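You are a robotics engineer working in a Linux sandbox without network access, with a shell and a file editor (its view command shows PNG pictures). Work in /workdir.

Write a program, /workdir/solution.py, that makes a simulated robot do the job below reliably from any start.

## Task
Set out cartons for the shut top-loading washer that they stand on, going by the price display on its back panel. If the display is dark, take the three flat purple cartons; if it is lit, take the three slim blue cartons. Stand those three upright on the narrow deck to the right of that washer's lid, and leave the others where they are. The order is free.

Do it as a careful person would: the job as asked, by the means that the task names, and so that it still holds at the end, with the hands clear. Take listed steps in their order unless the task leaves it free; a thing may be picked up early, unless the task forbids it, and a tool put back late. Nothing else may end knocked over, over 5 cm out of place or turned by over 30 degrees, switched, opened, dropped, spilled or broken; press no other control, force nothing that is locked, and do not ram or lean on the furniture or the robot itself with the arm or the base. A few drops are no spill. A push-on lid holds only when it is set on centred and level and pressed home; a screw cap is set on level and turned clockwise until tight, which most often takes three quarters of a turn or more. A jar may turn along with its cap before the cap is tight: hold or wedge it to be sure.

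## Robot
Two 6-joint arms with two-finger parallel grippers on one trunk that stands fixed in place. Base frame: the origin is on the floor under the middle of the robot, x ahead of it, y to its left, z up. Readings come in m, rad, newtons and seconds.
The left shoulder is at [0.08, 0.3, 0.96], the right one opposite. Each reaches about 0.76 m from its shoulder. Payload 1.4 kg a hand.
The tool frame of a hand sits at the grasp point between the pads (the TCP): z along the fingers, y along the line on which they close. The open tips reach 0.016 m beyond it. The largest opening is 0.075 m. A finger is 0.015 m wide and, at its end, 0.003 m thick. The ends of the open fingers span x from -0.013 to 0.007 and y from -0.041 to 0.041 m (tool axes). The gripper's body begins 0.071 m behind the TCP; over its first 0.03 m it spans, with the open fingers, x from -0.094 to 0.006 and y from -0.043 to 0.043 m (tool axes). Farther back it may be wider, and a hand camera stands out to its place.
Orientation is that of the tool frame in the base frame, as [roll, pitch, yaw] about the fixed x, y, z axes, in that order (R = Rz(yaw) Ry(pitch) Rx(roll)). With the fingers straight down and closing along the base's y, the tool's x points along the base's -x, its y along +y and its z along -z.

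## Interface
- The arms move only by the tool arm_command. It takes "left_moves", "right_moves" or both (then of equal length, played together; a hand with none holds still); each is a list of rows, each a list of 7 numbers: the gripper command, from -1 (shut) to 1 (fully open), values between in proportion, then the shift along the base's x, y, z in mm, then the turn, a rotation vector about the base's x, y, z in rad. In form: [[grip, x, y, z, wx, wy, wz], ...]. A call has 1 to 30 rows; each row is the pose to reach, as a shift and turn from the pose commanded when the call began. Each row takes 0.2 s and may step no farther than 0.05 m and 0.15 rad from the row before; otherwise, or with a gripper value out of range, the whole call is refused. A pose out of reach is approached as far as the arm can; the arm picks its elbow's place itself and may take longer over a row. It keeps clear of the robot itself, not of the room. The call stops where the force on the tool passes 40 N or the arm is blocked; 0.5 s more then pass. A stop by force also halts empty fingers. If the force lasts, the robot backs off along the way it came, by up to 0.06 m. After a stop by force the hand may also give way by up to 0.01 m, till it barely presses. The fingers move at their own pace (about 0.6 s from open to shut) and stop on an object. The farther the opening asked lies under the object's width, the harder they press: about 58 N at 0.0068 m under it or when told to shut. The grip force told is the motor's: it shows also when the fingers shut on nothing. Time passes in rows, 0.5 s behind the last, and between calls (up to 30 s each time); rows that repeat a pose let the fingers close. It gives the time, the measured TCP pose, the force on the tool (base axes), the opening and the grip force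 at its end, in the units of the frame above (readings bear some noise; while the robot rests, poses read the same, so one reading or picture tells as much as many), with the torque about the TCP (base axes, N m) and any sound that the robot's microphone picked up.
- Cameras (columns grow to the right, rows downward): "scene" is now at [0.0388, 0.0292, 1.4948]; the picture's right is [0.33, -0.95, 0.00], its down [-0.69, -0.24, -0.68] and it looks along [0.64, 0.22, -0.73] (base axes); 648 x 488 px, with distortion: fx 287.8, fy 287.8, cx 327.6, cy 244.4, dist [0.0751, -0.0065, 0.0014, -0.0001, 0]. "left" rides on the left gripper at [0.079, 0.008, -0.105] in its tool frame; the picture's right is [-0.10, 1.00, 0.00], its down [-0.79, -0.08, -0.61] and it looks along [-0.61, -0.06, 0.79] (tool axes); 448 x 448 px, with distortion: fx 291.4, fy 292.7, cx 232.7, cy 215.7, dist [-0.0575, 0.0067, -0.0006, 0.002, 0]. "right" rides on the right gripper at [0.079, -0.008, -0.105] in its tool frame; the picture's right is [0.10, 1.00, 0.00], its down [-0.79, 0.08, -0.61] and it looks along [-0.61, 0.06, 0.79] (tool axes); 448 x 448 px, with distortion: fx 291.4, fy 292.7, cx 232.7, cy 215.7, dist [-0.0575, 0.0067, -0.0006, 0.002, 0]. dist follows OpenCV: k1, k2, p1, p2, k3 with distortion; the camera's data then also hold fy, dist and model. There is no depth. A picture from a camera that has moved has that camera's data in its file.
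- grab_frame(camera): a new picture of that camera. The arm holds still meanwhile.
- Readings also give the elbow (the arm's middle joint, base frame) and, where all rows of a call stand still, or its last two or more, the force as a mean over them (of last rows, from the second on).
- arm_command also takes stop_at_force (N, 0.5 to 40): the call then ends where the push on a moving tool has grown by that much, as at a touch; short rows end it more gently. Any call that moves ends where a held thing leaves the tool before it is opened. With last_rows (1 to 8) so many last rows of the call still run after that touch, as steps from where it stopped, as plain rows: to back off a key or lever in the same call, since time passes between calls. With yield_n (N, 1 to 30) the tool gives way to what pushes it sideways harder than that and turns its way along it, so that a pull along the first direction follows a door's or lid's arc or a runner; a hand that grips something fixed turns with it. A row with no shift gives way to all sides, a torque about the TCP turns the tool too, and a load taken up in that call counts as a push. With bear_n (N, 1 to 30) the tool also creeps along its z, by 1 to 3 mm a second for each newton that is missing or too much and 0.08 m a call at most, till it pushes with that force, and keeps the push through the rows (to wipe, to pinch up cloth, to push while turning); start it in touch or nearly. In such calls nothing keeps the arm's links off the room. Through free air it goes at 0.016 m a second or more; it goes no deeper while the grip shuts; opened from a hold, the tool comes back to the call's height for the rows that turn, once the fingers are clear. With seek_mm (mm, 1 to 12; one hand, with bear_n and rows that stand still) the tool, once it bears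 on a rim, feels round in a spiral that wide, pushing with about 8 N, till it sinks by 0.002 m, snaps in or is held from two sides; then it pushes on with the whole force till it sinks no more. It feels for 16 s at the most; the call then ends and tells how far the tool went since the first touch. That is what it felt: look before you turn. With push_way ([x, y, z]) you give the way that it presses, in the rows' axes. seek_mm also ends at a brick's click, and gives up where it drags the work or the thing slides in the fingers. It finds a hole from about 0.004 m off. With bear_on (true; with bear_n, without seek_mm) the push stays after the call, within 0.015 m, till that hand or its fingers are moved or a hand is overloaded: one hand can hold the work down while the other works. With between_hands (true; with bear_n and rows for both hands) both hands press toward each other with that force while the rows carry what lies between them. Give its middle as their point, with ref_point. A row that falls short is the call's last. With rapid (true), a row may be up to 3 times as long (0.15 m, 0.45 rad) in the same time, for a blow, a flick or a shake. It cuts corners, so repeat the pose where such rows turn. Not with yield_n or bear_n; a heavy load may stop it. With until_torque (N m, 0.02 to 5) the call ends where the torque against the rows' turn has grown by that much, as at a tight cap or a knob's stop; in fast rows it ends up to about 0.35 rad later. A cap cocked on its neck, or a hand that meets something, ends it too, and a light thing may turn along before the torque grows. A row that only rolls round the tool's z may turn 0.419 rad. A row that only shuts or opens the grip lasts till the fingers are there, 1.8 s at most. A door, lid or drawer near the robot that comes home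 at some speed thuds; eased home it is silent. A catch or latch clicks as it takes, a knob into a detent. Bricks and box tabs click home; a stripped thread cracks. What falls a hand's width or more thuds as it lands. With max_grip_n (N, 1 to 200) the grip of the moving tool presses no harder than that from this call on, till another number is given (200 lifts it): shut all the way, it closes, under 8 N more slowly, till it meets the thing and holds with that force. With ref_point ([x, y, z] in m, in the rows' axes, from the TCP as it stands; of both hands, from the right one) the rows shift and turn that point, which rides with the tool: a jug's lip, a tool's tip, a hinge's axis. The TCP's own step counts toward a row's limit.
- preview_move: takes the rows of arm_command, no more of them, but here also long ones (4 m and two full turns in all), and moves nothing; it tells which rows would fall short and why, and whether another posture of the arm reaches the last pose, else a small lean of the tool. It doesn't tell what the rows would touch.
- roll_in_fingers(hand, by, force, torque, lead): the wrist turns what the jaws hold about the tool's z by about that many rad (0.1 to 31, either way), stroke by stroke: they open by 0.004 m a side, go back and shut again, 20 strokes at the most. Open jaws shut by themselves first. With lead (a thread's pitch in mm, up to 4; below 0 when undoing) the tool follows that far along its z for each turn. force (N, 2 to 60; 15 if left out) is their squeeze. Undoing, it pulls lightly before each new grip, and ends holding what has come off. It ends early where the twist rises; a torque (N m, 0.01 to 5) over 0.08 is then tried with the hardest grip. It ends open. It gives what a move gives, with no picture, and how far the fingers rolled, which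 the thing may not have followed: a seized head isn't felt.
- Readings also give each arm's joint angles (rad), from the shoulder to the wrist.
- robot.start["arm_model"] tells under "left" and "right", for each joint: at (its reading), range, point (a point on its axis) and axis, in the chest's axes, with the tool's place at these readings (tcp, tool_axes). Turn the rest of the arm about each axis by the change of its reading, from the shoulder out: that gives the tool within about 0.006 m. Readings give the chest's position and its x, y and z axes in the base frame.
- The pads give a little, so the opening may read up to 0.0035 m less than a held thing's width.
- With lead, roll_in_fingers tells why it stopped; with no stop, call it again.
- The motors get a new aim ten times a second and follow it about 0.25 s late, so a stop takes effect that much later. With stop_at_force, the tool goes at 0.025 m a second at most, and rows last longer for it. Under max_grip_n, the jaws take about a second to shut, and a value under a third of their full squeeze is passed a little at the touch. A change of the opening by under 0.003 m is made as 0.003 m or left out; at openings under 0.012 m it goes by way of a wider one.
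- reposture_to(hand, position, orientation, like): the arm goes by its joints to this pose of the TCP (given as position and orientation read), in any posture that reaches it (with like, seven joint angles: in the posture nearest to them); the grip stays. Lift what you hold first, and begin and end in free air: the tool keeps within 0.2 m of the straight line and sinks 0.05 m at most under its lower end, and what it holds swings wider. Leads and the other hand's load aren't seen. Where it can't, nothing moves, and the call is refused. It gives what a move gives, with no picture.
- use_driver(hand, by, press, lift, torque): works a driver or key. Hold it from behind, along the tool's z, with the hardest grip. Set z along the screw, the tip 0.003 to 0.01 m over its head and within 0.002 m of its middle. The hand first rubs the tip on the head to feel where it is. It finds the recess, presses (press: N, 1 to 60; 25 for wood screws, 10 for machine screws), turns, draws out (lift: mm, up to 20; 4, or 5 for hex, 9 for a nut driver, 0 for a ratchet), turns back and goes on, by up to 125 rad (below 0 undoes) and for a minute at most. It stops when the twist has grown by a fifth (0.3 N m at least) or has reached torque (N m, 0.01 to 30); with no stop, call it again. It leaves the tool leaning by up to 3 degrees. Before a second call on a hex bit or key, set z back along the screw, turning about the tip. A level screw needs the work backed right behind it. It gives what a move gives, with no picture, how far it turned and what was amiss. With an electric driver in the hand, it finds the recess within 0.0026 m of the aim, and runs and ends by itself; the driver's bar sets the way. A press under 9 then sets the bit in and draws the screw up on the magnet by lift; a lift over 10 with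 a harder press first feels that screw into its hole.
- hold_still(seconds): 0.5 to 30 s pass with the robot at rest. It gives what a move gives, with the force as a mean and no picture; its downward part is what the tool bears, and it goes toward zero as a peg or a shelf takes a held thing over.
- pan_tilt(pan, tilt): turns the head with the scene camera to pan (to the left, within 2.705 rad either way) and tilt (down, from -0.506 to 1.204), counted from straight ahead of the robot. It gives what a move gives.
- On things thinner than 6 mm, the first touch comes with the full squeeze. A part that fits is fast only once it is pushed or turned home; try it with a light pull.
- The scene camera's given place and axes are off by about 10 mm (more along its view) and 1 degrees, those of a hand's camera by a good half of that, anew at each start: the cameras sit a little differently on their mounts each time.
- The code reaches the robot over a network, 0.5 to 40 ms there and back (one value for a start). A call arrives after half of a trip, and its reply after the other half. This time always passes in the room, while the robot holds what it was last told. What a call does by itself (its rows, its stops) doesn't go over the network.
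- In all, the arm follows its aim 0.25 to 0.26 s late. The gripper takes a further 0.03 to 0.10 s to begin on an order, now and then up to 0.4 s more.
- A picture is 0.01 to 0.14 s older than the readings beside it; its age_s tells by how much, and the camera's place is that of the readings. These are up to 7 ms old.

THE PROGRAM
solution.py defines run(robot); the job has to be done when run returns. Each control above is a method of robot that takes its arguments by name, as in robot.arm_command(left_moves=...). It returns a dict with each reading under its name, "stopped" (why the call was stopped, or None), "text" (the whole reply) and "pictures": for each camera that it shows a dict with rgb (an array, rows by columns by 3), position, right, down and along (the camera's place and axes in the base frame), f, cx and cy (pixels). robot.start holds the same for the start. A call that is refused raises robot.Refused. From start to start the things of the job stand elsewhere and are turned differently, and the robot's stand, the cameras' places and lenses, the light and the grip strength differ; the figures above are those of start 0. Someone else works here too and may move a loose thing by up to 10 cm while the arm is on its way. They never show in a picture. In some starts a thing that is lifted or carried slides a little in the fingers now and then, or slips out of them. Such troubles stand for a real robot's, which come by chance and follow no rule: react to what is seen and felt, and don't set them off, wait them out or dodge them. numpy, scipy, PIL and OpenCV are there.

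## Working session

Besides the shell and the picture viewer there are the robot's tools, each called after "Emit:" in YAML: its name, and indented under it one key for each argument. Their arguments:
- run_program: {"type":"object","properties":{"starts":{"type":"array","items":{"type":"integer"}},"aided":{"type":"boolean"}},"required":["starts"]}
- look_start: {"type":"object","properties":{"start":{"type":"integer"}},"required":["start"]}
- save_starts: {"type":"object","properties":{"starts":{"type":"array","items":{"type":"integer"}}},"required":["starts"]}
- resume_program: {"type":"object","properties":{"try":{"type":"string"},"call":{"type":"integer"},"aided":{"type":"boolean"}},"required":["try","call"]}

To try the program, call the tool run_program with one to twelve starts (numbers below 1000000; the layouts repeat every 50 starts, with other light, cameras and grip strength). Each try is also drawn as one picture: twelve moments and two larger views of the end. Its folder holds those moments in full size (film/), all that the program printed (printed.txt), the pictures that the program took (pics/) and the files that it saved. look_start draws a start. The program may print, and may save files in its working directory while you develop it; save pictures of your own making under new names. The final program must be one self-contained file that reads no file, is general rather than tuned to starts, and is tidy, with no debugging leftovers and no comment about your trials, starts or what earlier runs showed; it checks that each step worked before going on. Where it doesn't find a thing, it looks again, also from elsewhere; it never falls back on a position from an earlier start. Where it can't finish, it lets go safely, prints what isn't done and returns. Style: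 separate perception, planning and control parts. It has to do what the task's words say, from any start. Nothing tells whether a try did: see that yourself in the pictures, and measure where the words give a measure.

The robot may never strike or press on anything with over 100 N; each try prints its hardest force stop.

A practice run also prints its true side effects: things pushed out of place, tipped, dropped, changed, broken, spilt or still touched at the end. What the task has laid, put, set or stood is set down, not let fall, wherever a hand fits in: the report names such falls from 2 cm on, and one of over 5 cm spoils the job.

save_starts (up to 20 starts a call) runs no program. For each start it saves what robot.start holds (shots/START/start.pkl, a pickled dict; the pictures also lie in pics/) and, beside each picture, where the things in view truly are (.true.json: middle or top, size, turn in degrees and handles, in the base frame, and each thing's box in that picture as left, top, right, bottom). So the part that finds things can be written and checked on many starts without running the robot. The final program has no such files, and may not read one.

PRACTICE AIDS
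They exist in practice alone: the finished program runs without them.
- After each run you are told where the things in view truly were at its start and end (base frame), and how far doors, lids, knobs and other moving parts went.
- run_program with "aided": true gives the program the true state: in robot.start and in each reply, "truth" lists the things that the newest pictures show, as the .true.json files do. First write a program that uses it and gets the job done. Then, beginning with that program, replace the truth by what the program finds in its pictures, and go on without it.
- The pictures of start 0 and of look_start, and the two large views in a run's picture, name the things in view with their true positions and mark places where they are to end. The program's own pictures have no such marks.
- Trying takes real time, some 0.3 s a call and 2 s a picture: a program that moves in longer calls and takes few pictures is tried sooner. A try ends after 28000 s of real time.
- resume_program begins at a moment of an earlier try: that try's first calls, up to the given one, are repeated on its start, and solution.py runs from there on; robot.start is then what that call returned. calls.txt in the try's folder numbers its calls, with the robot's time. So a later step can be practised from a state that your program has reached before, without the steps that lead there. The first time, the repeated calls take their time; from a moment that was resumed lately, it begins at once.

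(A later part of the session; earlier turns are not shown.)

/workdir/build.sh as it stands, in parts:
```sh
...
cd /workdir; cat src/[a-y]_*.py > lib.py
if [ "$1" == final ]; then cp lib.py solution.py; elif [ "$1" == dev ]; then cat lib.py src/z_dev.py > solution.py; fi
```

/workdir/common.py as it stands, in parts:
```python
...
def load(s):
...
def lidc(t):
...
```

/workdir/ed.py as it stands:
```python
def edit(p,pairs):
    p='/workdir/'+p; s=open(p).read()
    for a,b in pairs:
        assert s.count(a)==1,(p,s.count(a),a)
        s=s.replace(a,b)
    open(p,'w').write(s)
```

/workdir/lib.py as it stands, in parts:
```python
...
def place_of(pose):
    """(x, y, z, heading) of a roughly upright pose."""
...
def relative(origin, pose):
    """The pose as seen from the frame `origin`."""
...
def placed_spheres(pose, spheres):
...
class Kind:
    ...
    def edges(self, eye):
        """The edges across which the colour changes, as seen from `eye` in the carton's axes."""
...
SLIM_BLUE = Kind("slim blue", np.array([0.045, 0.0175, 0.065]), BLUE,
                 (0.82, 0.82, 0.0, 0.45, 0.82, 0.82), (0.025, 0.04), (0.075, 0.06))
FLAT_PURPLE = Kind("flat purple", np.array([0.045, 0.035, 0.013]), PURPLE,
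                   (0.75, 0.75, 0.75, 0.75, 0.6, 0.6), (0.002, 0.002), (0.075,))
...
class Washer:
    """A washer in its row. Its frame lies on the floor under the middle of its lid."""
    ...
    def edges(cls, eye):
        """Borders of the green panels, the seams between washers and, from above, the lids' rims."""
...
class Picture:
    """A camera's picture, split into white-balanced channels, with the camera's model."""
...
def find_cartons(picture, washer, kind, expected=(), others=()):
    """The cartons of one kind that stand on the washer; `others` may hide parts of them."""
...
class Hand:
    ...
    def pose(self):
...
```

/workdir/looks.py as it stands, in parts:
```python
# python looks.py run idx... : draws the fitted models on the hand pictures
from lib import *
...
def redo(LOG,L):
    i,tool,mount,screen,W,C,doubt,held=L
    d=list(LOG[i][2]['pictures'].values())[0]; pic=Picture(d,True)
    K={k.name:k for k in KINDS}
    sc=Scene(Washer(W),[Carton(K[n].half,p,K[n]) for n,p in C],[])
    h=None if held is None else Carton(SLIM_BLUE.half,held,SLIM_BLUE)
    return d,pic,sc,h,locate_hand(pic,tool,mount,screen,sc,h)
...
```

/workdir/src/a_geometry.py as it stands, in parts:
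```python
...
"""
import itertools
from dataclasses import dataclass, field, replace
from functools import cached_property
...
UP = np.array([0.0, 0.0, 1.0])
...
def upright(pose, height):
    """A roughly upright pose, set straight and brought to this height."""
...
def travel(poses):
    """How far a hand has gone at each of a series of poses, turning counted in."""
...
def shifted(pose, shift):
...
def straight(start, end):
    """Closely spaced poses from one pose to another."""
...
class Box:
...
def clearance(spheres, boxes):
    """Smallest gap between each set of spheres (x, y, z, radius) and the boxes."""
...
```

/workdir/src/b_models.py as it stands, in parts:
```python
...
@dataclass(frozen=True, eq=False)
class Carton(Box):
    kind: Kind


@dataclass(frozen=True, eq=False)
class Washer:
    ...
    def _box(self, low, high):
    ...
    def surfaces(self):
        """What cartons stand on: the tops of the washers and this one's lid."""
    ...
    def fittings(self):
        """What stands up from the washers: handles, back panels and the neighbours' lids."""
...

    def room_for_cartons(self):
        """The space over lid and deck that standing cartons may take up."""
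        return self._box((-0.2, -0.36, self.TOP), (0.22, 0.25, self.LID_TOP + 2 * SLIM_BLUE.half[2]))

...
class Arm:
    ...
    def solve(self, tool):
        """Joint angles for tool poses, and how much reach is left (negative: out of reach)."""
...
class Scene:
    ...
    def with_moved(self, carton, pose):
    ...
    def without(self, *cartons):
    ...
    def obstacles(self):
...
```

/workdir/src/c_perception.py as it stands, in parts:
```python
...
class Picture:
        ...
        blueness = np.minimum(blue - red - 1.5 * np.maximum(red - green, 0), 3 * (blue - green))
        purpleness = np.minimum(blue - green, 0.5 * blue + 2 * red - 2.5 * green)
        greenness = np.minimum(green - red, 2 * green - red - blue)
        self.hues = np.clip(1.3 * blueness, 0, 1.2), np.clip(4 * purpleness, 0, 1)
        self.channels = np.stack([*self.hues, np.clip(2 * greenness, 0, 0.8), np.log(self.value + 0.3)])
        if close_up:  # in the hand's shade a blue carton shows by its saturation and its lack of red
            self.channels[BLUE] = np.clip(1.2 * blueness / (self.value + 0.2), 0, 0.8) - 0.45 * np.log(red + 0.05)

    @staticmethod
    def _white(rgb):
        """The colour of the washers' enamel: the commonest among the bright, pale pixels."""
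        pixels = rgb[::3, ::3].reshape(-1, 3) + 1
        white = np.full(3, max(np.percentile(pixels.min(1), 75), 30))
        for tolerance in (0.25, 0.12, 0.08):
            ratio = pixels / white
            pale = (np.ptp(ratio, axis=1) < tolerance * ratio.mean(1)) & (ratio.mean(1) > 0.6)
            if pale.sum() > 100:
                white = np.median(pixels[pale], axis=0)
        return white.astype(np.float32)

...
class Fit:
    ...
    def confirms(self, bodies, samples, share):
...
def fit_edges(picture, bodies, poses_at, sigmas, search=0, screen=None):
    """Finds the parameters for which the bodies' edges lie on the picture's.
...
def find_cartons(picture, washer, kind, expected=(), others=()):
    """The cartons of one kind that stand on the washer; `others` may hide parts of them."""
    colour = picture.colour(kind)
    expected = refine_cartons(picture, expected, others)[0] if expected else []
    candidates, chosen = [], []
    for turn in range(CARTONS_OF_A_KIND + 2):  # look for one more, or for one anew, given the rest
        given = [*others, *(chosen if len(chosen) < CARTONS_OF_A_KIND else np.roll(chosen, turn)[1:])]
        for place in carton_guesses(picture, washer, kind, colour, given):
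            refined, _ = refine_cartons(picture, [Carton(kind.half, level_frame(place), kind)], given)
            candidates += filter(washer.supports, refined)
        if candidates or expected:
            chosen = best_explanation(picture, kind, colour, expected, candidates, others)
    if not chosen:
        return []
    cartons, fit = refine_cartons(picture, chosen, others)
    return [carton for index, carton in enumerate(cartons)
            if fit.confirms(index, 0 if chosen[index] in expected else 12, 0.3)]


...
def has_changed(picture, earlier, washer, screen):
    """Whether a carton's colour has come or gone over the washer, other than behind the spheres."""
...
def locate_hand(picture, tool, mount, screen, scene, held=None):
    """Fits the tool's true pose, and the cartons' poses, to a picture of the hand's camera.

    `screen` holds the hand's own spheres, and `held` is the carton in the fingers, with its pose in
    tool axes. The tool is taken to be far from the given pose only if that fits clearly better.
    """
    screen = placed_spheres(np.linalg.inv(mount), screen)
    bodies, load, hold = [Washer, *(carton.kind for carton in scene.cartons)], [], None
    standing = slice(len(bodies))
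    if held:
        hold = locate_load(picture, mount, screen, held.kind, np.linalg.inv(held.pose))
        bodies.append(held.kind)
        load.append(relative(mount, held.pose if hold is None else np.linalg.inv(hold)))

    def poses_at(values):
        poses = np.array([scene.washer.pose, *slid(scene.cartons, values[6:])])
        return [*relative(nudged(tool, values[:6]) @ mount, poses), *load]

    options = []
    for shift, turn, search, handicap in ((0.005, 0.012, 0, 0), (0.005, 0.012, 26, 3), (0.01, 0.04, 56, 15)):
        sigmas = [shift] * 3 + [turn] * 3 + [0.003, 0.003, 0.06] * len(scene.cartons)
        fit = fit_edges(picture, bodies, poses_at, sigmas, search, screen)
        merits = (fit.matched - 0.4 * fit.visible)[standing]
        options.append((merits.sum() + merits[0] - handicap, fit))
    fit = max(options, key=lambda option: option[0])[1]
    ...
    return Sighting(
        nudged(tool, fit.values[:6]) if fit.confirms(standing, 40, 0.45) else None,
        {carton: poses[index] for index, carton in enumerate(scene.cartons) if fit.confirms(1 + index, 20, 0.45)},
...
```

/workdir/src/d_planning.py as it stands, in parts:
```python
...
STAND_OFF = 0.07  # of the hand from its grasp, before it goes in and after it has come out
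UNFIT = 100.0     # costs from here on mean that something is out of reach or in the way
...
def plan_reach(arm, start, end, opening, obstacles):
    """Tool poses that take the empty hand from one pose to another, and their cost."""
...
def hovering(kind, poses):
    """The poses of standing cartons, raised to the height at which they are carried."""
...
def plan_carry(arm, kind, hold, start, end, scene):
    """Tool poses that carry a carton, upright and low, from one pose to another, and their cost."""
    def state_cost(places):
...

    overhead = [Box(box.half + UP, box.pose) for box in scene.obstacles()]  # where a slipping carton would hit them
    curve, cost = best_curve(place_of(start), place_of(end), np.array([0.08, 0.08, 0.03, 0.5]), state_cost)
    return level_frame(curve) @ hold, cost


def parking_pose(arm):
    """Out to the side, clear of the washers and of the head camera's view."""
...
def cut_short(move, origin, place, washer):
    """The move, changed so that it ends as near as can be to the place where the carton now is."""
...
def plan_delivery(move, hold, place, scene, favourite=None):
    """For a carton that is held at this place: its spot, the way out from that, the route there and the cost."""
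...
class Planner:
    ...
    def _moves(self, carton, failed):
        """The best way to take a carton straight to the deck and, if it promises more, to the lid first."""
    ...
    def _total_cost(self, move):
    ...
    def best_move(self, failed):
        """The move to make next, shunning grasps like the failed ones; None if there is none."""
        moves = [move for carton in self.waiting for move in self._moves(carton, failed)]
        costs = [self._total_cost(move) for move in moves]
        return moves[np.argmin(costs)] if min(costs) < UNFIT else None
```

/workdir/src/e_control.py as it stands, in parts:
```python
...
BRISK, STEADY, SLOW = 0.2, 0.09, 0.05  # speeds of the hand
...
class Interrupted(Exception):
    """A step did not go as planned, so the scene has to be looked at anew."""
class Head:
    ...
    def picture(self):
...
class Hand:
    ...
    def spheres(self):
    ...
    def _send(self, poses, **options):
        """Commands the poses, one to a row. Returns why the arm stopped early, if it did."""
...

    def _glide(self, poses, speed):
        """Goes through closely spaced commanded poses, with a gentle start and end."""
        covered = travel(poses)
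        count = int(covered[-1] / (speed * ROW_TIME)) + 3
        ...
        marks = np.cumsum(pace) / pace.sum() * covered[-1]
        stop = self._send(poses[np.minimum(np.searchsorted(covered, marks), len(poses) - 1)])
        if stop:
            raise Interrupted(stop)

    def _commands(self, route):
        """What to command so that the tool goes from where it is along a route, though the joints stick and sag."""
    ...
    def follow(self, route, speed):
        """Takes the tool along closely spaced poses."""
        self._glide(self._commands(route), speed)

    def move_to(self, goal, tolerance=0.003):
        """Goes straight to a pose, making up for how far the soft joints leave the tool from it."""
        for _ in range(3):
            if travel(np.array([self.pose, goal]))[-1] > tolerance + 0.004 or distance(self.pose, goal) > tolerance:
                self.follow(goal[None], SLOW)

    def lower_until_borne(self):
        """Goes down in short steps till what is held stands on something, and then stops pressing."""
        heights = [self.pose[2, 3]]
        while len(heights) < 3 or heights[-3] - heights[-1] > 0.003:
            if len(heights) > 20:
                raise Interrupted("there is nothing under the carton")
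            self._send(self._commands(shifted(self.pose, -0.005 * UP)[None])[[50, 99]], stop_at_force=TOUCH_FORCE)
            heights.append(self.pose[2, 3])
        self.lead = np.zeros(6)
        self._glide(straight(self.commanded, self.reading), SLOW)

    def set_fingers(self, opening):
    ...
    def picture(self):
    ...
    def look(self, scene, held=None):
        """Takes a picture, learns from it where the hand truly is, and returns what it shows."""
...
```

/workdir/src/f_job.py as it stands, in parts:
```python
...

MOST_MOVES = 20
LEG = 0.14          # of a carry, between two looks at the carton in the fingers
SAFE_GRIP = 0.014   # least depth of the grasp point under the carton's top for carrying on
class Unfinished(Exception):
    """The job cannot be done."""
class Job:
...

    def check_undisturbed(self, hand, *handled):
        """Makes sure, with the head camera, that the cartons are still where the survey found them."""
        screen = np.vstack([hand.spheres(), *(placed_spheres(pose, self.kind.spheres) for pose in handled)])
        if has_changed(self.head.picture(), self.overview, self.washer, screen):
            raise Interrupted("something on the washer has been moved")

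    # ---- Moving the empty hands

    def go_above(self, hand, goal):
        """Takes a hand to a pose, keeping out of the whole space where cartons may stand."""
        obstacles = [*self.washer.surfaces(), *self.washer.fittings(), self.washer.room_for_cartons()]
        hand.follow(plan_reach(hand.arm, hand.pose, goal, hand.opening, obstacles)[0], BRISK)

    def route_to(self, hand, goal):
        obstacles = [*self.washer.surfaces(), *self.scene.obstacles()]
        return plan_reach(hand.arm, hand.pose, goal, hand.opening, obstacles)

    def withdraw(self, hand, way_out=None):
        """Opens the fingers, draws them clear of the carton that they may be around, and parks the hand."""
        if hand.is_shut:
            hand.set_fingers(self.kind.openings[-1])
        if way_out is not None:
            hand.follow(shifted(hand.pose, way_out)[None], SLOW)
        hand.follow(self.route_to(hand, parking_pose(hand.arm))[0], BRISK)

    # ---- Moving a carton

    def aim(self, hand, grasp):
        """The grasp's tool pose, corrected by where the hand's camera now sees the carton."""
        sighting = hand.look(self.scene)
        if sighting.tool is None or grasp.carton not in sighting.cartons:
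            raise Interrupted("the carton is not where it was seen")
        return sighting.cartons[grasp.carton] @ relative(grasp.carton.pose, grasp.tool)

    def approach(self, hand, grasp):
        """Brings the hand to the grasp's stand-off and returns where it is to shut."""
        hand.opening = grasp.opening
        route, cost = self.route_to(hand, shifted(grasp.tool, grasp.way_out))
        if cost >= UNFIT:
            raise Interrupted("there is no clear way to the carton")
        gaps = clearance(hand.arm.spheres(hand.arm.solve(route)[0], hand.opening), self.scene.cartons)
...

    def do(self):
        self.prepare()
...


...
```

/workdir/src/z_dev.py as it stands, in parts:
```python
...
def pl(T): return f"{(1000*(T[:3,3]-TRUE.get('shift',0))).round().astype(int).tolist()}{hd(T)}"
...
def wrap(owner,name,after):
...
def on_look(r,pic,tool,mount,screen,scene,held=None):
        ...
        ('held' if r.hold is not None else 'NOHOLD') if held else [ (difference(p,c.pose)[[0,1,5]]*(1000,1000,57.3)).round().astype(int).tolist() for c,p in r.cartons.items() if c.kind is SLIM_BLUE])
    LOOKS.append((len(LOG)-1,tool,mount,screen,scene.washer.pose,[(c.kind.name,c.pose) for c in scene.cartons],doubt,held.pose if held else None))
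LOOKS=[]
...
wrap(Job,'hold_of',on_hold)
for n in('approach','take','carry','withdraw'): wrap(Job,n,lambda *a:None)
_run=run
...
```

```bash
cd /workdir && export OMP_NUM_THREADS=1 && cat > t_dist.py <<'E'
import pickle,glob,sys,numpy as np
for r in sorted(glob.glob(sys.argv[1])):
    try: LOG=pickle.load(open(r+'/log.pkl','rb'))
    except Exception as e: continue
    if isinstance(LOG,tuple): LOG=LOG[0]
    last={}; shut=False; grace=0
    for i,(n,kw,rep) in enumerate(LOG):
        w=min(rep.get('left_gripper_width',1),rep.get('right_gripper_width',1))
        for t in rep.get('truth') or []:
            if 'box' not in t['name']: continue
            c=np.array(t['centre']); k=t['name']
            if k in last and np.linalg.norm(c-last[k][0])>.012:
                hands=[np.linalg.norm(np.array(rep[s+'_position'])-c) for s in('left','right') if s+'_position' in rep]
                heldbetween=any(min(LOG[j][2].get('left_gripper_width',1),LOG[j][2].get('right_gripper_width',1))<.045 for j in range(last[k][1],i+1))
                if not heldbetween or 'dry' in k: print(r[5:],i,k,last[k][0],c,np.round(hands,2))
            last[k]=(c,i)
E
python t_dist.py 'runs/0*' | head -30; python - <<'E'
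import pickle
LOG,_=pickle.load(open('/workdir/runs/013_start8/log.pkl','rb'))
print([t['name'] for t in LOG[0][2]['truth']]); print([k for k in LOG[1][2]]); print(LOG[1][2]['text'])
E
```

```text
['dye catcher box', 'washer five deck', 'dye catcher box', 'dye catcher box', 'washer five lid']
['stopped', 'text', 't', 'left_position', 'left_orientation', 'left_force', 'left_ft_torque', 'left_gripper_width', 'left_gripper_force', 'left_joint angles', 'left_elbow', 'right_position', 'right_orientation', 'right_force', 'right_ft_torque', 'right_gripper_width', 'right_gripper_force', 'right_joint angles', 'right_elbow', "left joints allow a turn about the tool's z of", 'chest position', 'chest axes', 'head pan, tilt', 'truth', 'pictures']
t: 3.2
left_position: [0.2829, 0.3006, 0.9994]
left_orientation: [-3.134, -0.005, -3.14]
left_force: [-2.1, 0.1, -2.6]
left_ft_torque: [-0.01, -0.07, 0.0]
left_gripper_width: 0.0751
left_gripper_force: 0.0
left_joint angles: [-0.007, -0.014, 0.0, 1.763, 1.398, 1.564, -0.005]
left_elbow: [0.076, 0.3, 1.224]
right_position: [0.3022, -0.3029, 0.8846]
right_orientation: [-3.133, -0.014, -3.142]
right_force: [-0.6, 0.2, -0.8]
right_ft_torque: [0.0, -0.01, -0.03]
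right_gripper_width: 0.0751
right_gripper_force: 0.1
right_joint angles: [-0.005, 0.14, 0.0, 2.068, 0.948, 1.58, -0.003]
right_elbow: [0.1168, -0.2999, 1.2208]
left joints allow a turn about the tool's z of: [2.094, -2.094]
chest position: [-0.0001, 0.0002, 0.9598]
chest axes: [[1.0, 0.0, 0.0], [0.0, 1.0, 0.0], [0.0, 0.0, 1.0]]
head pan, tilt: [0.026, 0.845]Traceback (most recent call last):
  File "/workdir/t_dist.py", line 7, in <module>
    for i,(n,kw,rep) in enumerate(LOG):
          ^^^^^^^^^^
ValueError: not enough values to unpack (expected 3, got 2)
```

```bash
cd /workdir && cat t_scene.py common.py | head -80; sed -i "s#'runs/0\*'#X#" t_dist.py; python t_dist.py 'runs/01[123]*' | head
```

```text
from lib import *
import common,time,sys,pickle,os,glob
np.set_printoptions(suppress=True,linewidth=200,precision=1)
def things(r):
    t=r['truth']; return t['things'] if isinstance(t,dict) else t
def cases():
    if os.path.exists('w/cases.pkl'): return pickle.load(open('w/cases.pkl','rb'))
    out=[]
    for s in range(60):
        d,t=common.load(s); r=locate_washer(Picture(d['pictures']['scene']))
        sp=np.vstack([Arm(n,g).spheres(np.delete(d[n+'_joint angles'],2),.075) for n,g in(('left',1),('right',-1))])
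        out.append((s,d['pictures']['scene'],t,r[0].pose,r[1],sp))
    for f in sorted(glob.glob('runs/008*')):
        r=[r for n,k,r in pickle.load(open(f+'/log.pkl','rb')) if n=='grab_frame' and k['camera']=='scene'][0]
        w=locate_washer(Picture(r['pictures']['scene'])); out.append((f[5:],r['pictures']['scene'],things(r),w[0].pose,w[1],np.zeros((0,4))))
    pickle.dump(out,open('w/cases.pkl','wb')); return out
E=[];EP=[];nq=[];t0=time.time()
for s,pic,t,Wp,cam,sp in cases():
    P=Picture(pic); P.pose=cam; W=Washer(Wp); sh=W.pose[:3,3]-common.lidc(t)
    B=find_cartons(P,W,SLIM_BLUE); Q=find_cartons(P,W,FLAT_PURPLE,B); out=[]; nq.append(len(Q))
    scr=placed_spheres(np.linalg.inv(cam),sp)
    for name,F,acc in(('dye catcher box',B,E),('dryer sheet box',Q,EP)):
        T=[b for b in t if b['name']==name]
        for b in T:
            hid=behind_spheres(transform(relative(cam,level_frame([*(b['centre']+sh),np.radians(b['yaw'])])),CORNERS*SLIM_BLUE.half),scr).any()
            if hid: continue
            c=min(F,key=lambda c:np.linalg.norm(c.pose[:2,3]-sh[:2]-b['centre'][:2]),default=None)
            e=None
            if c is not None:
                pl=place_of(c.pose); e=np.r_[1000*(pl[:2]-sh[:2]-b['centre'][:2]),(np.degrees(pl[3])-b['yaw']+90*(F is B))%180-90]
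            if e is None or abs(e[:2]).max()>45: out.append(name[:3]+' MISSING'); continue
            acc.append(e)
            if abs(e).max()>(5 if F is B else 15): out.append((name[:3],e))
    if out: print(s,len(B),len(Q),*out)
print(np.median(E,0),np.median(np.abs(E),0),np.median(np.abs(EP),0),np.bincount(nq),(time.time()-t0)/66)
import pickle, json, numpy as np, cv2
def load(s):
    d=pickle.load(open(f'shots/{s}/start.pkl','rb'))
    t=json.load(open(f'shots/{s}/pics/000_scene.true.json'))['things']
    return d,t
def proj(p,P):
    P=np.atleast_2d(np.asarray(P,float))
    R=np.array([p['right'],p['down'],p['along']])
    c=(P-p['position'])@R.T
    x=c[:,0]/c[:,2];y=c[:,1]/c[:,2]
    k1,k2,p1,p2,k3=p['dist']
    r2=x*x+y*y
    f=1+k1*r2+k2*r2*r2+k3*r2**3
    xd=x*f+2*p1*x*y+p2*(r2+2*x*x); yd=y*f+p1*(r2+2*y*y)+2*p2*x*y
    return np.stack([p['f']*xd+p['cx'],p['fy']*yd+p['cy']],1)
from scipy.spatial.transform import Rotation as Rot
def corners(c,size,yaw):
    S=np.array([[i,j,k] for i in(-1,1) for j in(-1,1) for k in(-1,1)])*np.array(size)/2
    return Rot.from_euler('z',yaw,degrees=True).apply(S)+c
def lidc(t):
    dk=[x for x in t if 'deck' in x['name']][0]['top']
    return np.array([dk[0]+0.003,dk[1]+0.277,0.])
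def perturb(p,x):
    q=dict(p); r=Rot.from_rotvec(x[3:6])
    q['position']=p['position']+x[:3]
    for k in('right','down','along'): q[k]=r.apply(p[k])
    return q
011_start1 0 dye catcher box [0.484 0.131 0.984] [0.47  0.238 0.984] [0.18 0.74]
011_start1 0 dye catcher box [0.47  0.238 0.984] [0.461 0.337 0.984] [0.17 0.83]
011_start1 0 dryer sheet box [0.63  0.253 0.932] [0.63  0.363 0.932] [0.34 0.92]
011_start1 0 dryer sheet box [0.63  0.363 0.932] [0.63  0.143 0.932] [0.38 0.73]
011_start1 1 dye catcher box [0.461 0.337 0.984] [0.484 0.131 0.984] [0.5  0.64]
011_start1 1 dye catcher box [0.484 0.131 0.984] [0.47  0.238 0.984] [0.4  0.74]
011_start1 1 dye catcher box [0.47  0.238 0.984] [0.461 0.337 0.984] [0.31 0.83]
011_start1 1 dryer sheet box [0.63  0.143 0.932] [0.63  0.363 0.932] [0.44 0.92]
011_start1 2 dye catcher box [0.461 0.337 0.984] [0.484 0.131 0.984] [0.5  0.74]
011_start1 2 dye catcher box [0.484 0.131 0.984] [0.47  0.238 0.984] [0.4  0.84]Traceback (most recent call last):
  File "/workdir/t_dist.py", line 15, in <module>
    if not heldbetween or 'dry' in k: print(r[5:],i,k,last[k][0],c,np.round(hands,2))
                                      ~~~~~^^^^^^^^^^^^^^^^^^^^^^^^^^^^^^^^^^^^^^^^^^
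BrokenPipeError: [Errno 32] Broken pipe
```

```bash
cd /workdir && export OMP_NUM_THREADS=1 && cat > t_dist.py <<'E'
import pickle,glob,sys,numpy as np
for r in sorted(glob.glob(sys.argv[1])):
    LOG=pickle.load(open(r+'/log.pkl','rb'))
    if isinstance(LOG,tuple): LOG=LOG[0]
    known=[]; held=False
    for i,(n,kw,rep) in enumerate(LOG):
        for t in rep.get('truth') or []:
            if 'box' not in t['name']: continue
            c=np.array(t['centre'])
            if all(np.linalg.norm(c-k)>.012 for nm,k in known):
                near=min(np.linalg.norm(np.array(rep[s+'_position'])-c) for s in('left','right'))
                if near>.07 and sum(nm==t['name'] for nm,k in known)>=3: print(r[5:],i,t['name'],c,round(near,2))
            if all(np.linalg.norm(c-k)>.003 for nm,k in known): known.append((t['name'],c))
E
python t_dist.py 'runs/01[123]*' | head -20
cat > t_scene.py <<'E'
from lib import *
import common,time,sys,pickle,os,glob,lib
np.set_printoptions(suppress=True,linewidth=200,precision=1)
cases=pickle.load(open('w/cases.pkl','rb'))[int(sys.argv[1])::2]
FIT=[]; _r=lib.refine_cartons
def r(*a):
    x=_r(*a); FIT[:]=[x]; return x
lib.refine_cartons=r
ROWS=[]
for s,pic,t,Wp,cam,sp in cases:
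    P=Picture(pic); P.pose=cam; W=Washer(Wp); sh=W.pose[:3,3]-common.lidc(t)
    B=find_cartons(P,W,SLIM_BLUE); fb=FIT[0]; Q=find_cartons(P,W,FLAT_PURPLE,(),B); fq=FIT[0]; out=[]
    scr=placed_spheres(np.linalg.inv(cam),sp)
    for name,F,ft in(('dye catcher box',B,fb),('dryer sheet box',Q,fq)):
        T=[b for b in t if b['name']==name]
        for c in F:
            k=ft[0].index(c); pl=place_of(c.pose)
            b=min(T,key=lambda b:np.linalg.norm(c.pose[:2,3]-sh[:2]-b['centre'][:2]),default=None)
            if b is None: continue
            e=np.r_[1000*(pl[:2]-sh[:2]-b['centre'][:2]),(np.degrees(pl[3])-b['yaw']+90)%180-90]
            ROWS.append((s,name[:3],*e,ft[1].matched[k],ft[1].visible[k],len(c.kind.edges(-relative(cam,c.pose)[:3,3]@relative(cam,c.pose)[:3,:3]))))
            if F is B and abs(e).max()>5: out.append((name[:3],e))
    if out or len(B)!=3: print(s,len(B),len(Q),*out,flush=True)
pickle.dump(ROWS,open(f'w/rows{sys.argv[1]}.pkl','wb'))
E
(python t_scene.py 0 > w/a.txt & python t_scene.py 1 > w/b.txt; wait); cat w/a.txt w/b.txt
python - <<'E'
import pickle,numpy as np
R=[r for k in'01' for r in pickle.load(open(f'/workdir/w/rows{k}.pkl','rb')) if r[1]=='dry']
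A=np.array([r[2:] for r in R],float); share=A[:,3]/A[:,5]; err=np.hypot(A[:,0],A[:,1])+0.8*abs(A[:,2])
for lo in np.arange(0,1,.1):
    m=(share>=lo)&(share<lo+.1+1e-9*(lo>.85)); print(round(lo,1),m.sum(),np.sort(err[m]).round().astype(int)[::-1][:14],np.median(err[m]).round(1) if m.any() else'')
E
```

```text
011_start4 54 dye catcher box [0.548 0.161 0.992] 0.07
011_start4 108 dye catcher box [ 0.584 -0.062  0.987] 0.07
011_start4 111 dye catcher box [ 0.584 -0.068  0.975] 0.07
012_start40 146 dye catcher box [0.547 0.149 0.99 ] 0.07
2 2 3 ('dye', array([5.1, 0.7, 0.1]))
6 3 3 ('dye', array([-0. , -0.6,  6.4]))
10 2 3
12 3 1 ('dye', array([-0.1, -0.3,  5.8]))
46 2 1
52 2 3
1 2 3
17 2 3
21 2 2
25 3 3 ('dye', array([2.1, 2.1, 5.3]))
51 2 3
0.0 0 [] 
0.1 0 [] 
0.2 7 [180 176  76  73  26  15  12] 73.2
0.3 17 [182 178 124 123 121  78  77  76  76  75  74  73  73  70] 75.7
0.4 19 [213 185 184  81  79  79  76  75  75  74  74  74  74  73] 74.4
0.5 26 [291 291 183 183 182 181 179 177  82  76  76  76  75  75] 75.3
0.6 20 [183 182 181 181  76  75  74  73  73  73  73  72  72  72] 73.0
0.7 8 [288 182  76  73  73  71  71  71] 73.1
0.8 16 [183 181  75  74  73  73  73  73  72  72  72  72  72  71] 72.4
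0.9 8 [292 182  73  73  72  72  72  72] 72.4
```

```bash
cd /workdir && python - <<'E'
import pickle,numpy as np
R=[r for k in'01' for r in pickle.load(open(f'/workdir/w/rows{k}.pkl','rb')) if r[1]=='dry']
A=np.array([r[2:] for r in R],float); A[:,2]=A[:,2]%180-90; share=A[:,3]/A[:,5]; err=np.hypot(A[:,0],A[:,1])+0.8*abs(A[:,2]); ok=np.hypot(A[:,0],A[:,1])<70
print(np.median(A[ok],0))
for lo in np.arange(0,1,.1):
    m=ok&(share>=lo)&(share<lo+.1+1e-9*(lo>.85)); print(round(lo,1),m.sum(),np.sort(err[m]).round().astype(int)[::-1][:14],np.median(err[m]).round(1) if m.any() else'')
share=A[:,3]/A[:,4]
for lo in np.arange(0,1,.1):
    m=ok&(share>=lo)&(share<lo+.1+1e-9*(lo>.85)); print(round(lo,1),m.sum(),np.sort(err[m]).round().astype(int)[::-1][:14],np.median(err[m]).round(1) if m.any() else'')
R=[r for k in'01' for r in pickle.load(open(f'/workdir/w/rows{k}.pkl','rb')) if r[1]=='dye']
A=np.array([r[2:] for r in R],float); print(np.sort(A[:,3]/A[:,5]).round(2)[:40], np.sort(A[:,3]/A[:,4]).round(2)[:30])
E
```

```text
[-1.48213915  0.80653472  1.17196957 34.         41.         60.        ]
0.0 0 [] 
0.1 0 [] 
0.2 5 [87 85 83  6  3] 83.1
0.3 12 [91 88 85 11 10  9  7  7  7  6  5  1] 8.1
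0.4 16 [92 90 12 11 10  7  6  6  6  5  5  4  4  3] 5.6
0.5 18 [13 11  8  7  6  6  6  6  5  4  4  3  3  2] 4.6
0.6 16 [7 6 6 5 4 4 3 3 3 3 2 2 1 1] 3.4
0.7 6 [6 5 5 4 2 2] 4.2
0.8 14 [6 6 6 5 5 4 4 3 3 3 3 2 2 1] 3.4
0.9 6 [6 5 3 2 2 1] 2.6
0.0 0 [] 
0.1 0 [] 
0.2 0 [] 
0.3 0 [] 
0.4 0 [] 
0.5 2 [92  8] 50.2
0.6 12 [11 10  7  7  7  6  6  6  5  4  1  1] 6.0
0.7 19 [91 90 88 12 11 11  6  6  6  5  4  4  4  3] 5.0
0.8 29 [87 85 83  7  6  6  6  6  5  5  5  5  5  4] 3.8
0.9 33 [85 13 10  9  7  7  6  6  6  6  6  6  5  5] 3.5
[0.39 0.39 0.39 0.41 0.44 0.46 0.46 0.47 0.5  0.51 0.51 0.52 0.52 0.52
 0.53 0.53 0.54 0.55 0.55 0.56 0.56 0.57 0.57 0.58 0.59 0.6  0.61 0.62
 0.62 0.63 0.63 0.63 0.63 0.63 0.64 0.64 0.64 0.65 0.65 0.66] [0.39 0.39 0.41 0.44 0.54 0.55 0.56 0.56 0.57 0.6  0.6  0.61 0.62 0.62
 0.63 0.63 0.63 0.63 0.64 0.64 0.64 0.65 0.65 0.66 0.67 0.67 0.68 0.68
 0.69 0.69]
```

```bash
cd /workdir && export OMP_NUM_THREADS=1 && python - <<'E'
from ed import edit
edit('src/b_models.py',[('''class Carton(Box):
    kind: Kind
''','''class Carton(Box):
    kind: Kind
    well_seen: bool = True  # enough of it showed for it to serve as a landmark
'''),
('''    def room_for_cartons(self):''','''    def brink(self):
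        """The space in front of the washers, where a slipping carton would fall to the floor."""
        return self._box((-1.5, -1.5, 0), (self.FRONT, 1.5, 2.0))

    def room_for_cartons(self):''')])
edit('src/c_perception.py',[('''    return [carton for index, carton in enumerate(cartons)
            if fit''','''    return [replace(carton, well_seen=fit.matched[index] >= 30) for index, carton in enumerate(cartons)
            if fit'''),
("    standing = slice(len(bodies))\n","    landmarks = np.flatnonzero([True, *(carton.well_seen for carton in scene.cartons)])\n"),
('''        sigmas = [shift] * 3 + [turn] * 3 + [0.003, 0.003, 0.06] * len(scene.cartons)
        fit = fit_edges(picture, bodies, poses_at, sigmas, search, screen)
        merits = (fit.matched - 0.4 * fit.visible)[standing]
''','''        fit = fit_edges(picture, bodies, poses_at, [shift] * 3 + [turn] * 3 + leeway, search, screen)
        merits = (fit.matched - 0.4 * fit.visible)[landmarks]
'''),
("    options = []\n    for shift","    leeway = [sigma * (1 if carton.well_seen else 4) for carton in scene.cartons for sigma in (0.003, 0.003, 0.06)]\n    options = []\n    for shift"),
("fit.confirms(standing, 40, 0.45)","fit.confirms(landmarks, 35, 0.45)")])
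edit('src/d_planning.py',[('''    overhead = [Box(box.half + UP, box.pose) for box in scene.obstacles()]  # where a slipping carton would hit them
''','''    overhead = [scene.washer.brink(), *(Box(box.half + UP, box.pose) for box in scene.obstacles())]
'''),
('''    """Tool poses that carry a carton, upright and low, from one pose to another, and their cost."""''',
'''    """Tool poses that carry a carton from one pose to another, and their cost.

    It is kept upright and low over the bare top, so that it lands on its feet if it slips.
    """'''),
('''        moves = [move for carton in self.waiting for move in self._moves(carton, failed)]
        costs = [self._total_cost(move) for move in moves]
        return moves[np.argmin(costs)] if min(costs) < UNFIT else None
''','''        for _ in range(3):
            moves = [move for carton in self.waiting for move in self._moves(carton, failed)]
            costs = [self._total_cost(move) for move in moves]
            if min(costs) < UNFIT:
                return moves[np.argmin(costs)]
            failed = [*failed, *(move.grasp for move in moves)]
        return None
''')])
edit('src/e_control.py',[('''        while len(heights) < 3 or heights[-3] - heights[-1] > 0.003:
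            if len(heights) > 20:
                raise Interrupted("there is nothing under the carton")
            self._send''','''        while len(heights) < 3 or (heights[-3] - heights[-1] > 0.003 and len(heights) < 30):
            self._send'''),
('''        self._glide(straight(self.commanded, self.reading), SLOW)
''','''        self._send(self._rows(straight(self.commanded, self.reading), SLOW))
'''),
('''    def _glide(self, poses, speed):
        """Goes through closely spaced commanded poses, with a gentle start and end."""
''','''    @staticmethod
    def _rows(poses, speed):
        """Those of closely spaced poses that make a move at this speed, with a gentle start and end."""
'''),
('''        stop = self._send(poses[np.minimum(np.searchsorted(covered, marks), len(poses) - 1)])
        if stop:
            raise Interrupted(stop)
''','''        return poses[np.minimum(np.searchsorted(covered, marks), len(poses) - 1)]
'''),
('''        self._glide(self._commands(route), speed)
''','''        stop = self._send(self._rows(self._commands(route), speed))
        if stop:
            raise Interrupted(stop)
''')])
s=open('src/f_job.py').read()
a=s.index('    def check_undisturbed'); b=s.index('    def do(self)')
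new='''    def check_undisturbed(self, hand, *handled):
        """Makes sure, with the head camera, that the cartons are still where the survey found them.

        `handled` gives the poses, past and present, of the carton that the hand has taken.
        """
        screen = np.vstack([hand.spheres(), *(placed_spheres(pose, self.kind.spheres) for pose in handled)])
        if has_changed(self.head.picture(), self.overview, self.washer, screen):
            raise Interrupted("something on the washer has been moved")

    # ---- Moving the empty hands

    def go(self, hand, goal, obstacles):
        """Takes a hand to a pose, planning anew from wherever it is stopped."""
        for _ in range(3):
            try:
                return hand.follow(plan_reach(hand.arm, hand.pose, goal, hand.opening, obstacles)[0], BRISK)
            except Interrupted as why:
                print(f"The {hand.arm.name} hand was stopped: {why}.")
        raise Unfinished(f"the {hand.arm.name} arm is blocked")

    def go_above(self, hand, goal):
        """Takes a hand to a pose, keeping out of the whole space where cartons may stand."""
        self.go(hand, goal, [*self.washer.solids(), self.washer.room_for_cartons()])

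    def withdraw(self, hand, way_out):
        """Opens the fingers, draws them clear of the carton that they may be around, and parks the hand."""
        if hand.is_shut:
            hand.set_fingers(self.kind.openings[-1])
        if way_out is not None:
            with contextlib.suppress(Interrupted):
                hand.follow(shifted(hand.pose, way_out)[None], SLOW)
        self.go(hand, parking_pose(hand.arm), [*self.washer.solids(), *self.scene.cartons])

    # ---- Moving a carton

    def aim(self, hand, grasp):
        """The grasp's tool pose, corrected by where the hand's camera now sees the carton."""
        sighting = hand.look(self.scene)
        if sighting.tool is None or grasp.carton not in sighting.cartons:
            raise Interrupted("the carton is not where it was seen")
        return sighting.cartons[grasp.carton] @ relative(grasp.carton.pose, grasp.tool)

    def approach(self, hand, grasp):
        """Brings the hand to the grasp's stand-off and returns where it is to shut."""
        hand.opening = grasp.opening
        route, cost = plan_reach(hand.arm, hand.pose, shifted(grasp.tool, grasp.way_out), hand.opening,
                                 [*self.washer.solids(), *self.scene.cartons])
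        if cost >= UNFIT:
            raise Interrupted("there is no clear way to the carton")
        gaps = clearance(hand.arm.spheres(hand.arm.solve(route)[0], hand.opening), self.scene.cartons)
        pause = np.clip(np.argmax(gaps < 0.08), 20, len(route) - 20)
        hand.follow(route[:pause + 1], BRISK)
        self.check_undisturbed(hand)
        hand.follow(route[pause:], STEADY)
        self.check_undisturbed(hand)
        return self.aim(hand, grasp)

    def holds_carton(self, hand):
        return hand.is_shut and -0.005 < hand.width - 2 * self.kind.half[1] < 0.02

    def take(self, hand, grasp, tool):
        """Goes in and shuts the fingers on the carton. Returns where that then stands."""
        hand.move_to(shifted(tool, grasp.way_out))
        hand.follow(tool[None], SLOW)
        tool = self.aim(hand, grasp)
        hand.move_to(tool)
        self.check_undisturbed(hand)
        hand.set_fingers(0)
        if not self.holds_carton(hand):
            raise Interrupted("the fingers have missed the carton")
        return upright(tool @ np.linalg.inv(grasp.hold), grasp.carton.pose[2, 3])

    def hold_of(self, hand, hold, scene):
        """How the carton now sits in the fingers; the hand's own place is measured along with it."""
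        if not self.holds_carton(hand):
            raise Interrupted("the carton has slipped out of the fingers")
        sighting = hand.look(scene, Carton(self.kind.half, np.linalg.inv(hold), self.kind))
        return hold if sighting.hold is None else sighting.hold

    def carry(self, hand, move, origin):
        """Lifts the gripped carton and brings it, leg by leg, over a spot. Returns spot, way out and hold.

        On any trouble the move is cut short, so that the carton is stood on the nearest safe spot.
        """
        grasp, scene, spot, shortened = move.grasp, self.scene.without(move.grasp.carton), None, False
        hold = relative(origin, hand.pose)
        hand.move_to(hovering(self.kind, origin) @ hold, 0.005)
        for _ in range(MOST_LEGS):
            hold = self.hold_of(hand, hold, scene)
            place = hand.pose @ np.linalg.inv(hold)
            spot, way_out, route, cost = plan_delivery(move, hold, place, scene, spot)
            way = travel(route)
            if way[-1] < 0.03:
                return spot, way_out, hold
            try:
                if not shortened:
                    if hold[2, 3] > max(self.kind.half[2] - SAFE_GRIP, grasp.hold[2, 3] + 0.008):
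                        raise Interrupted("it has slid far in the fingers")
                    if cost >= UNFIT:
                        raise Interrupted("the way is blocked")
                    self.check_undisturbed(hand, grasp.carton.pose, place)
                hand.move_to(route[0], 0.008)
                hand.follow(route[way <= way[-1] / np.ceil(way[-1] / LEG)], STEADY)
            except Interrupted as why:
                print(f"Setting the carton down on the way: {why}.")
                move = cut_short(move, origin, hand.pose @ np.linalg.inv(hold), self.washer)
                spot, shortened = None, True
        raise Interrupted("the carton did not get to its place")

    def make_move(self, move):
        grasp, hand = move.grasp, self.hands[move.grasp.arm]
        way_out = None
        try:
            tool = self.approach(hand, grasp)
            way_out = grasp.way_out
            origin = self.take(hand, grasp, tool)
            way_out = STAND_OFF * UP
            spot, way_out, hold = self.carry(hand, move, origin)
            self.scene = self.scene.with_moved(grasp.carton, spot)
            hand.move_to(shifted(spot, 0.012 * UP) @ hold)
        except Interrupted as why:
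            print(f"Letting go and looking again: {why}.")
            self.failed.append(grasp)
        if self.holds_carton(hand):
            hand.lower_until_borne()
        self.withdraw(hand, way_out)

'''
open('src/f_job.py','w').write(s[:a]+new+s[b:])
edit('src/f_job.py',[("MOST_MOVES = 20\n","MOST_MOVES, MOST_LEGS = 20, 12\n")])
edit('src/a_geometry.py',[("import itertools\n","import contextlib\nimport itertools\n")])
edit('src/b_models.py',[('''    def brink(self):''','''    def solids(self):
        return [*self.surfaces(), *self.fittings()]

    def brink(self):''')])
edit('src/z_dev.py',[("[(c.kind.name,c.pose) for c in scene.cartons],doubt","[(c.kind.name,c.pose,c.well_seen) for c in scene.cartons],doubt"),
("for n in('approach','take','carry','withdraw')","wrap(Hand,'follow',lambda *a:None)\nfor n in('approach','take','carry','withdraw','check_undisturbed')")])
edit('looks.py',[("[Carton(K[n].half,p,K[n]) for n,p in C]","[Carton(K[n].half,p,K[n],*w) for n,p,*w in C]")])
E
./build.sh dev; python -c "import solution"
```

```text
(no output)
```

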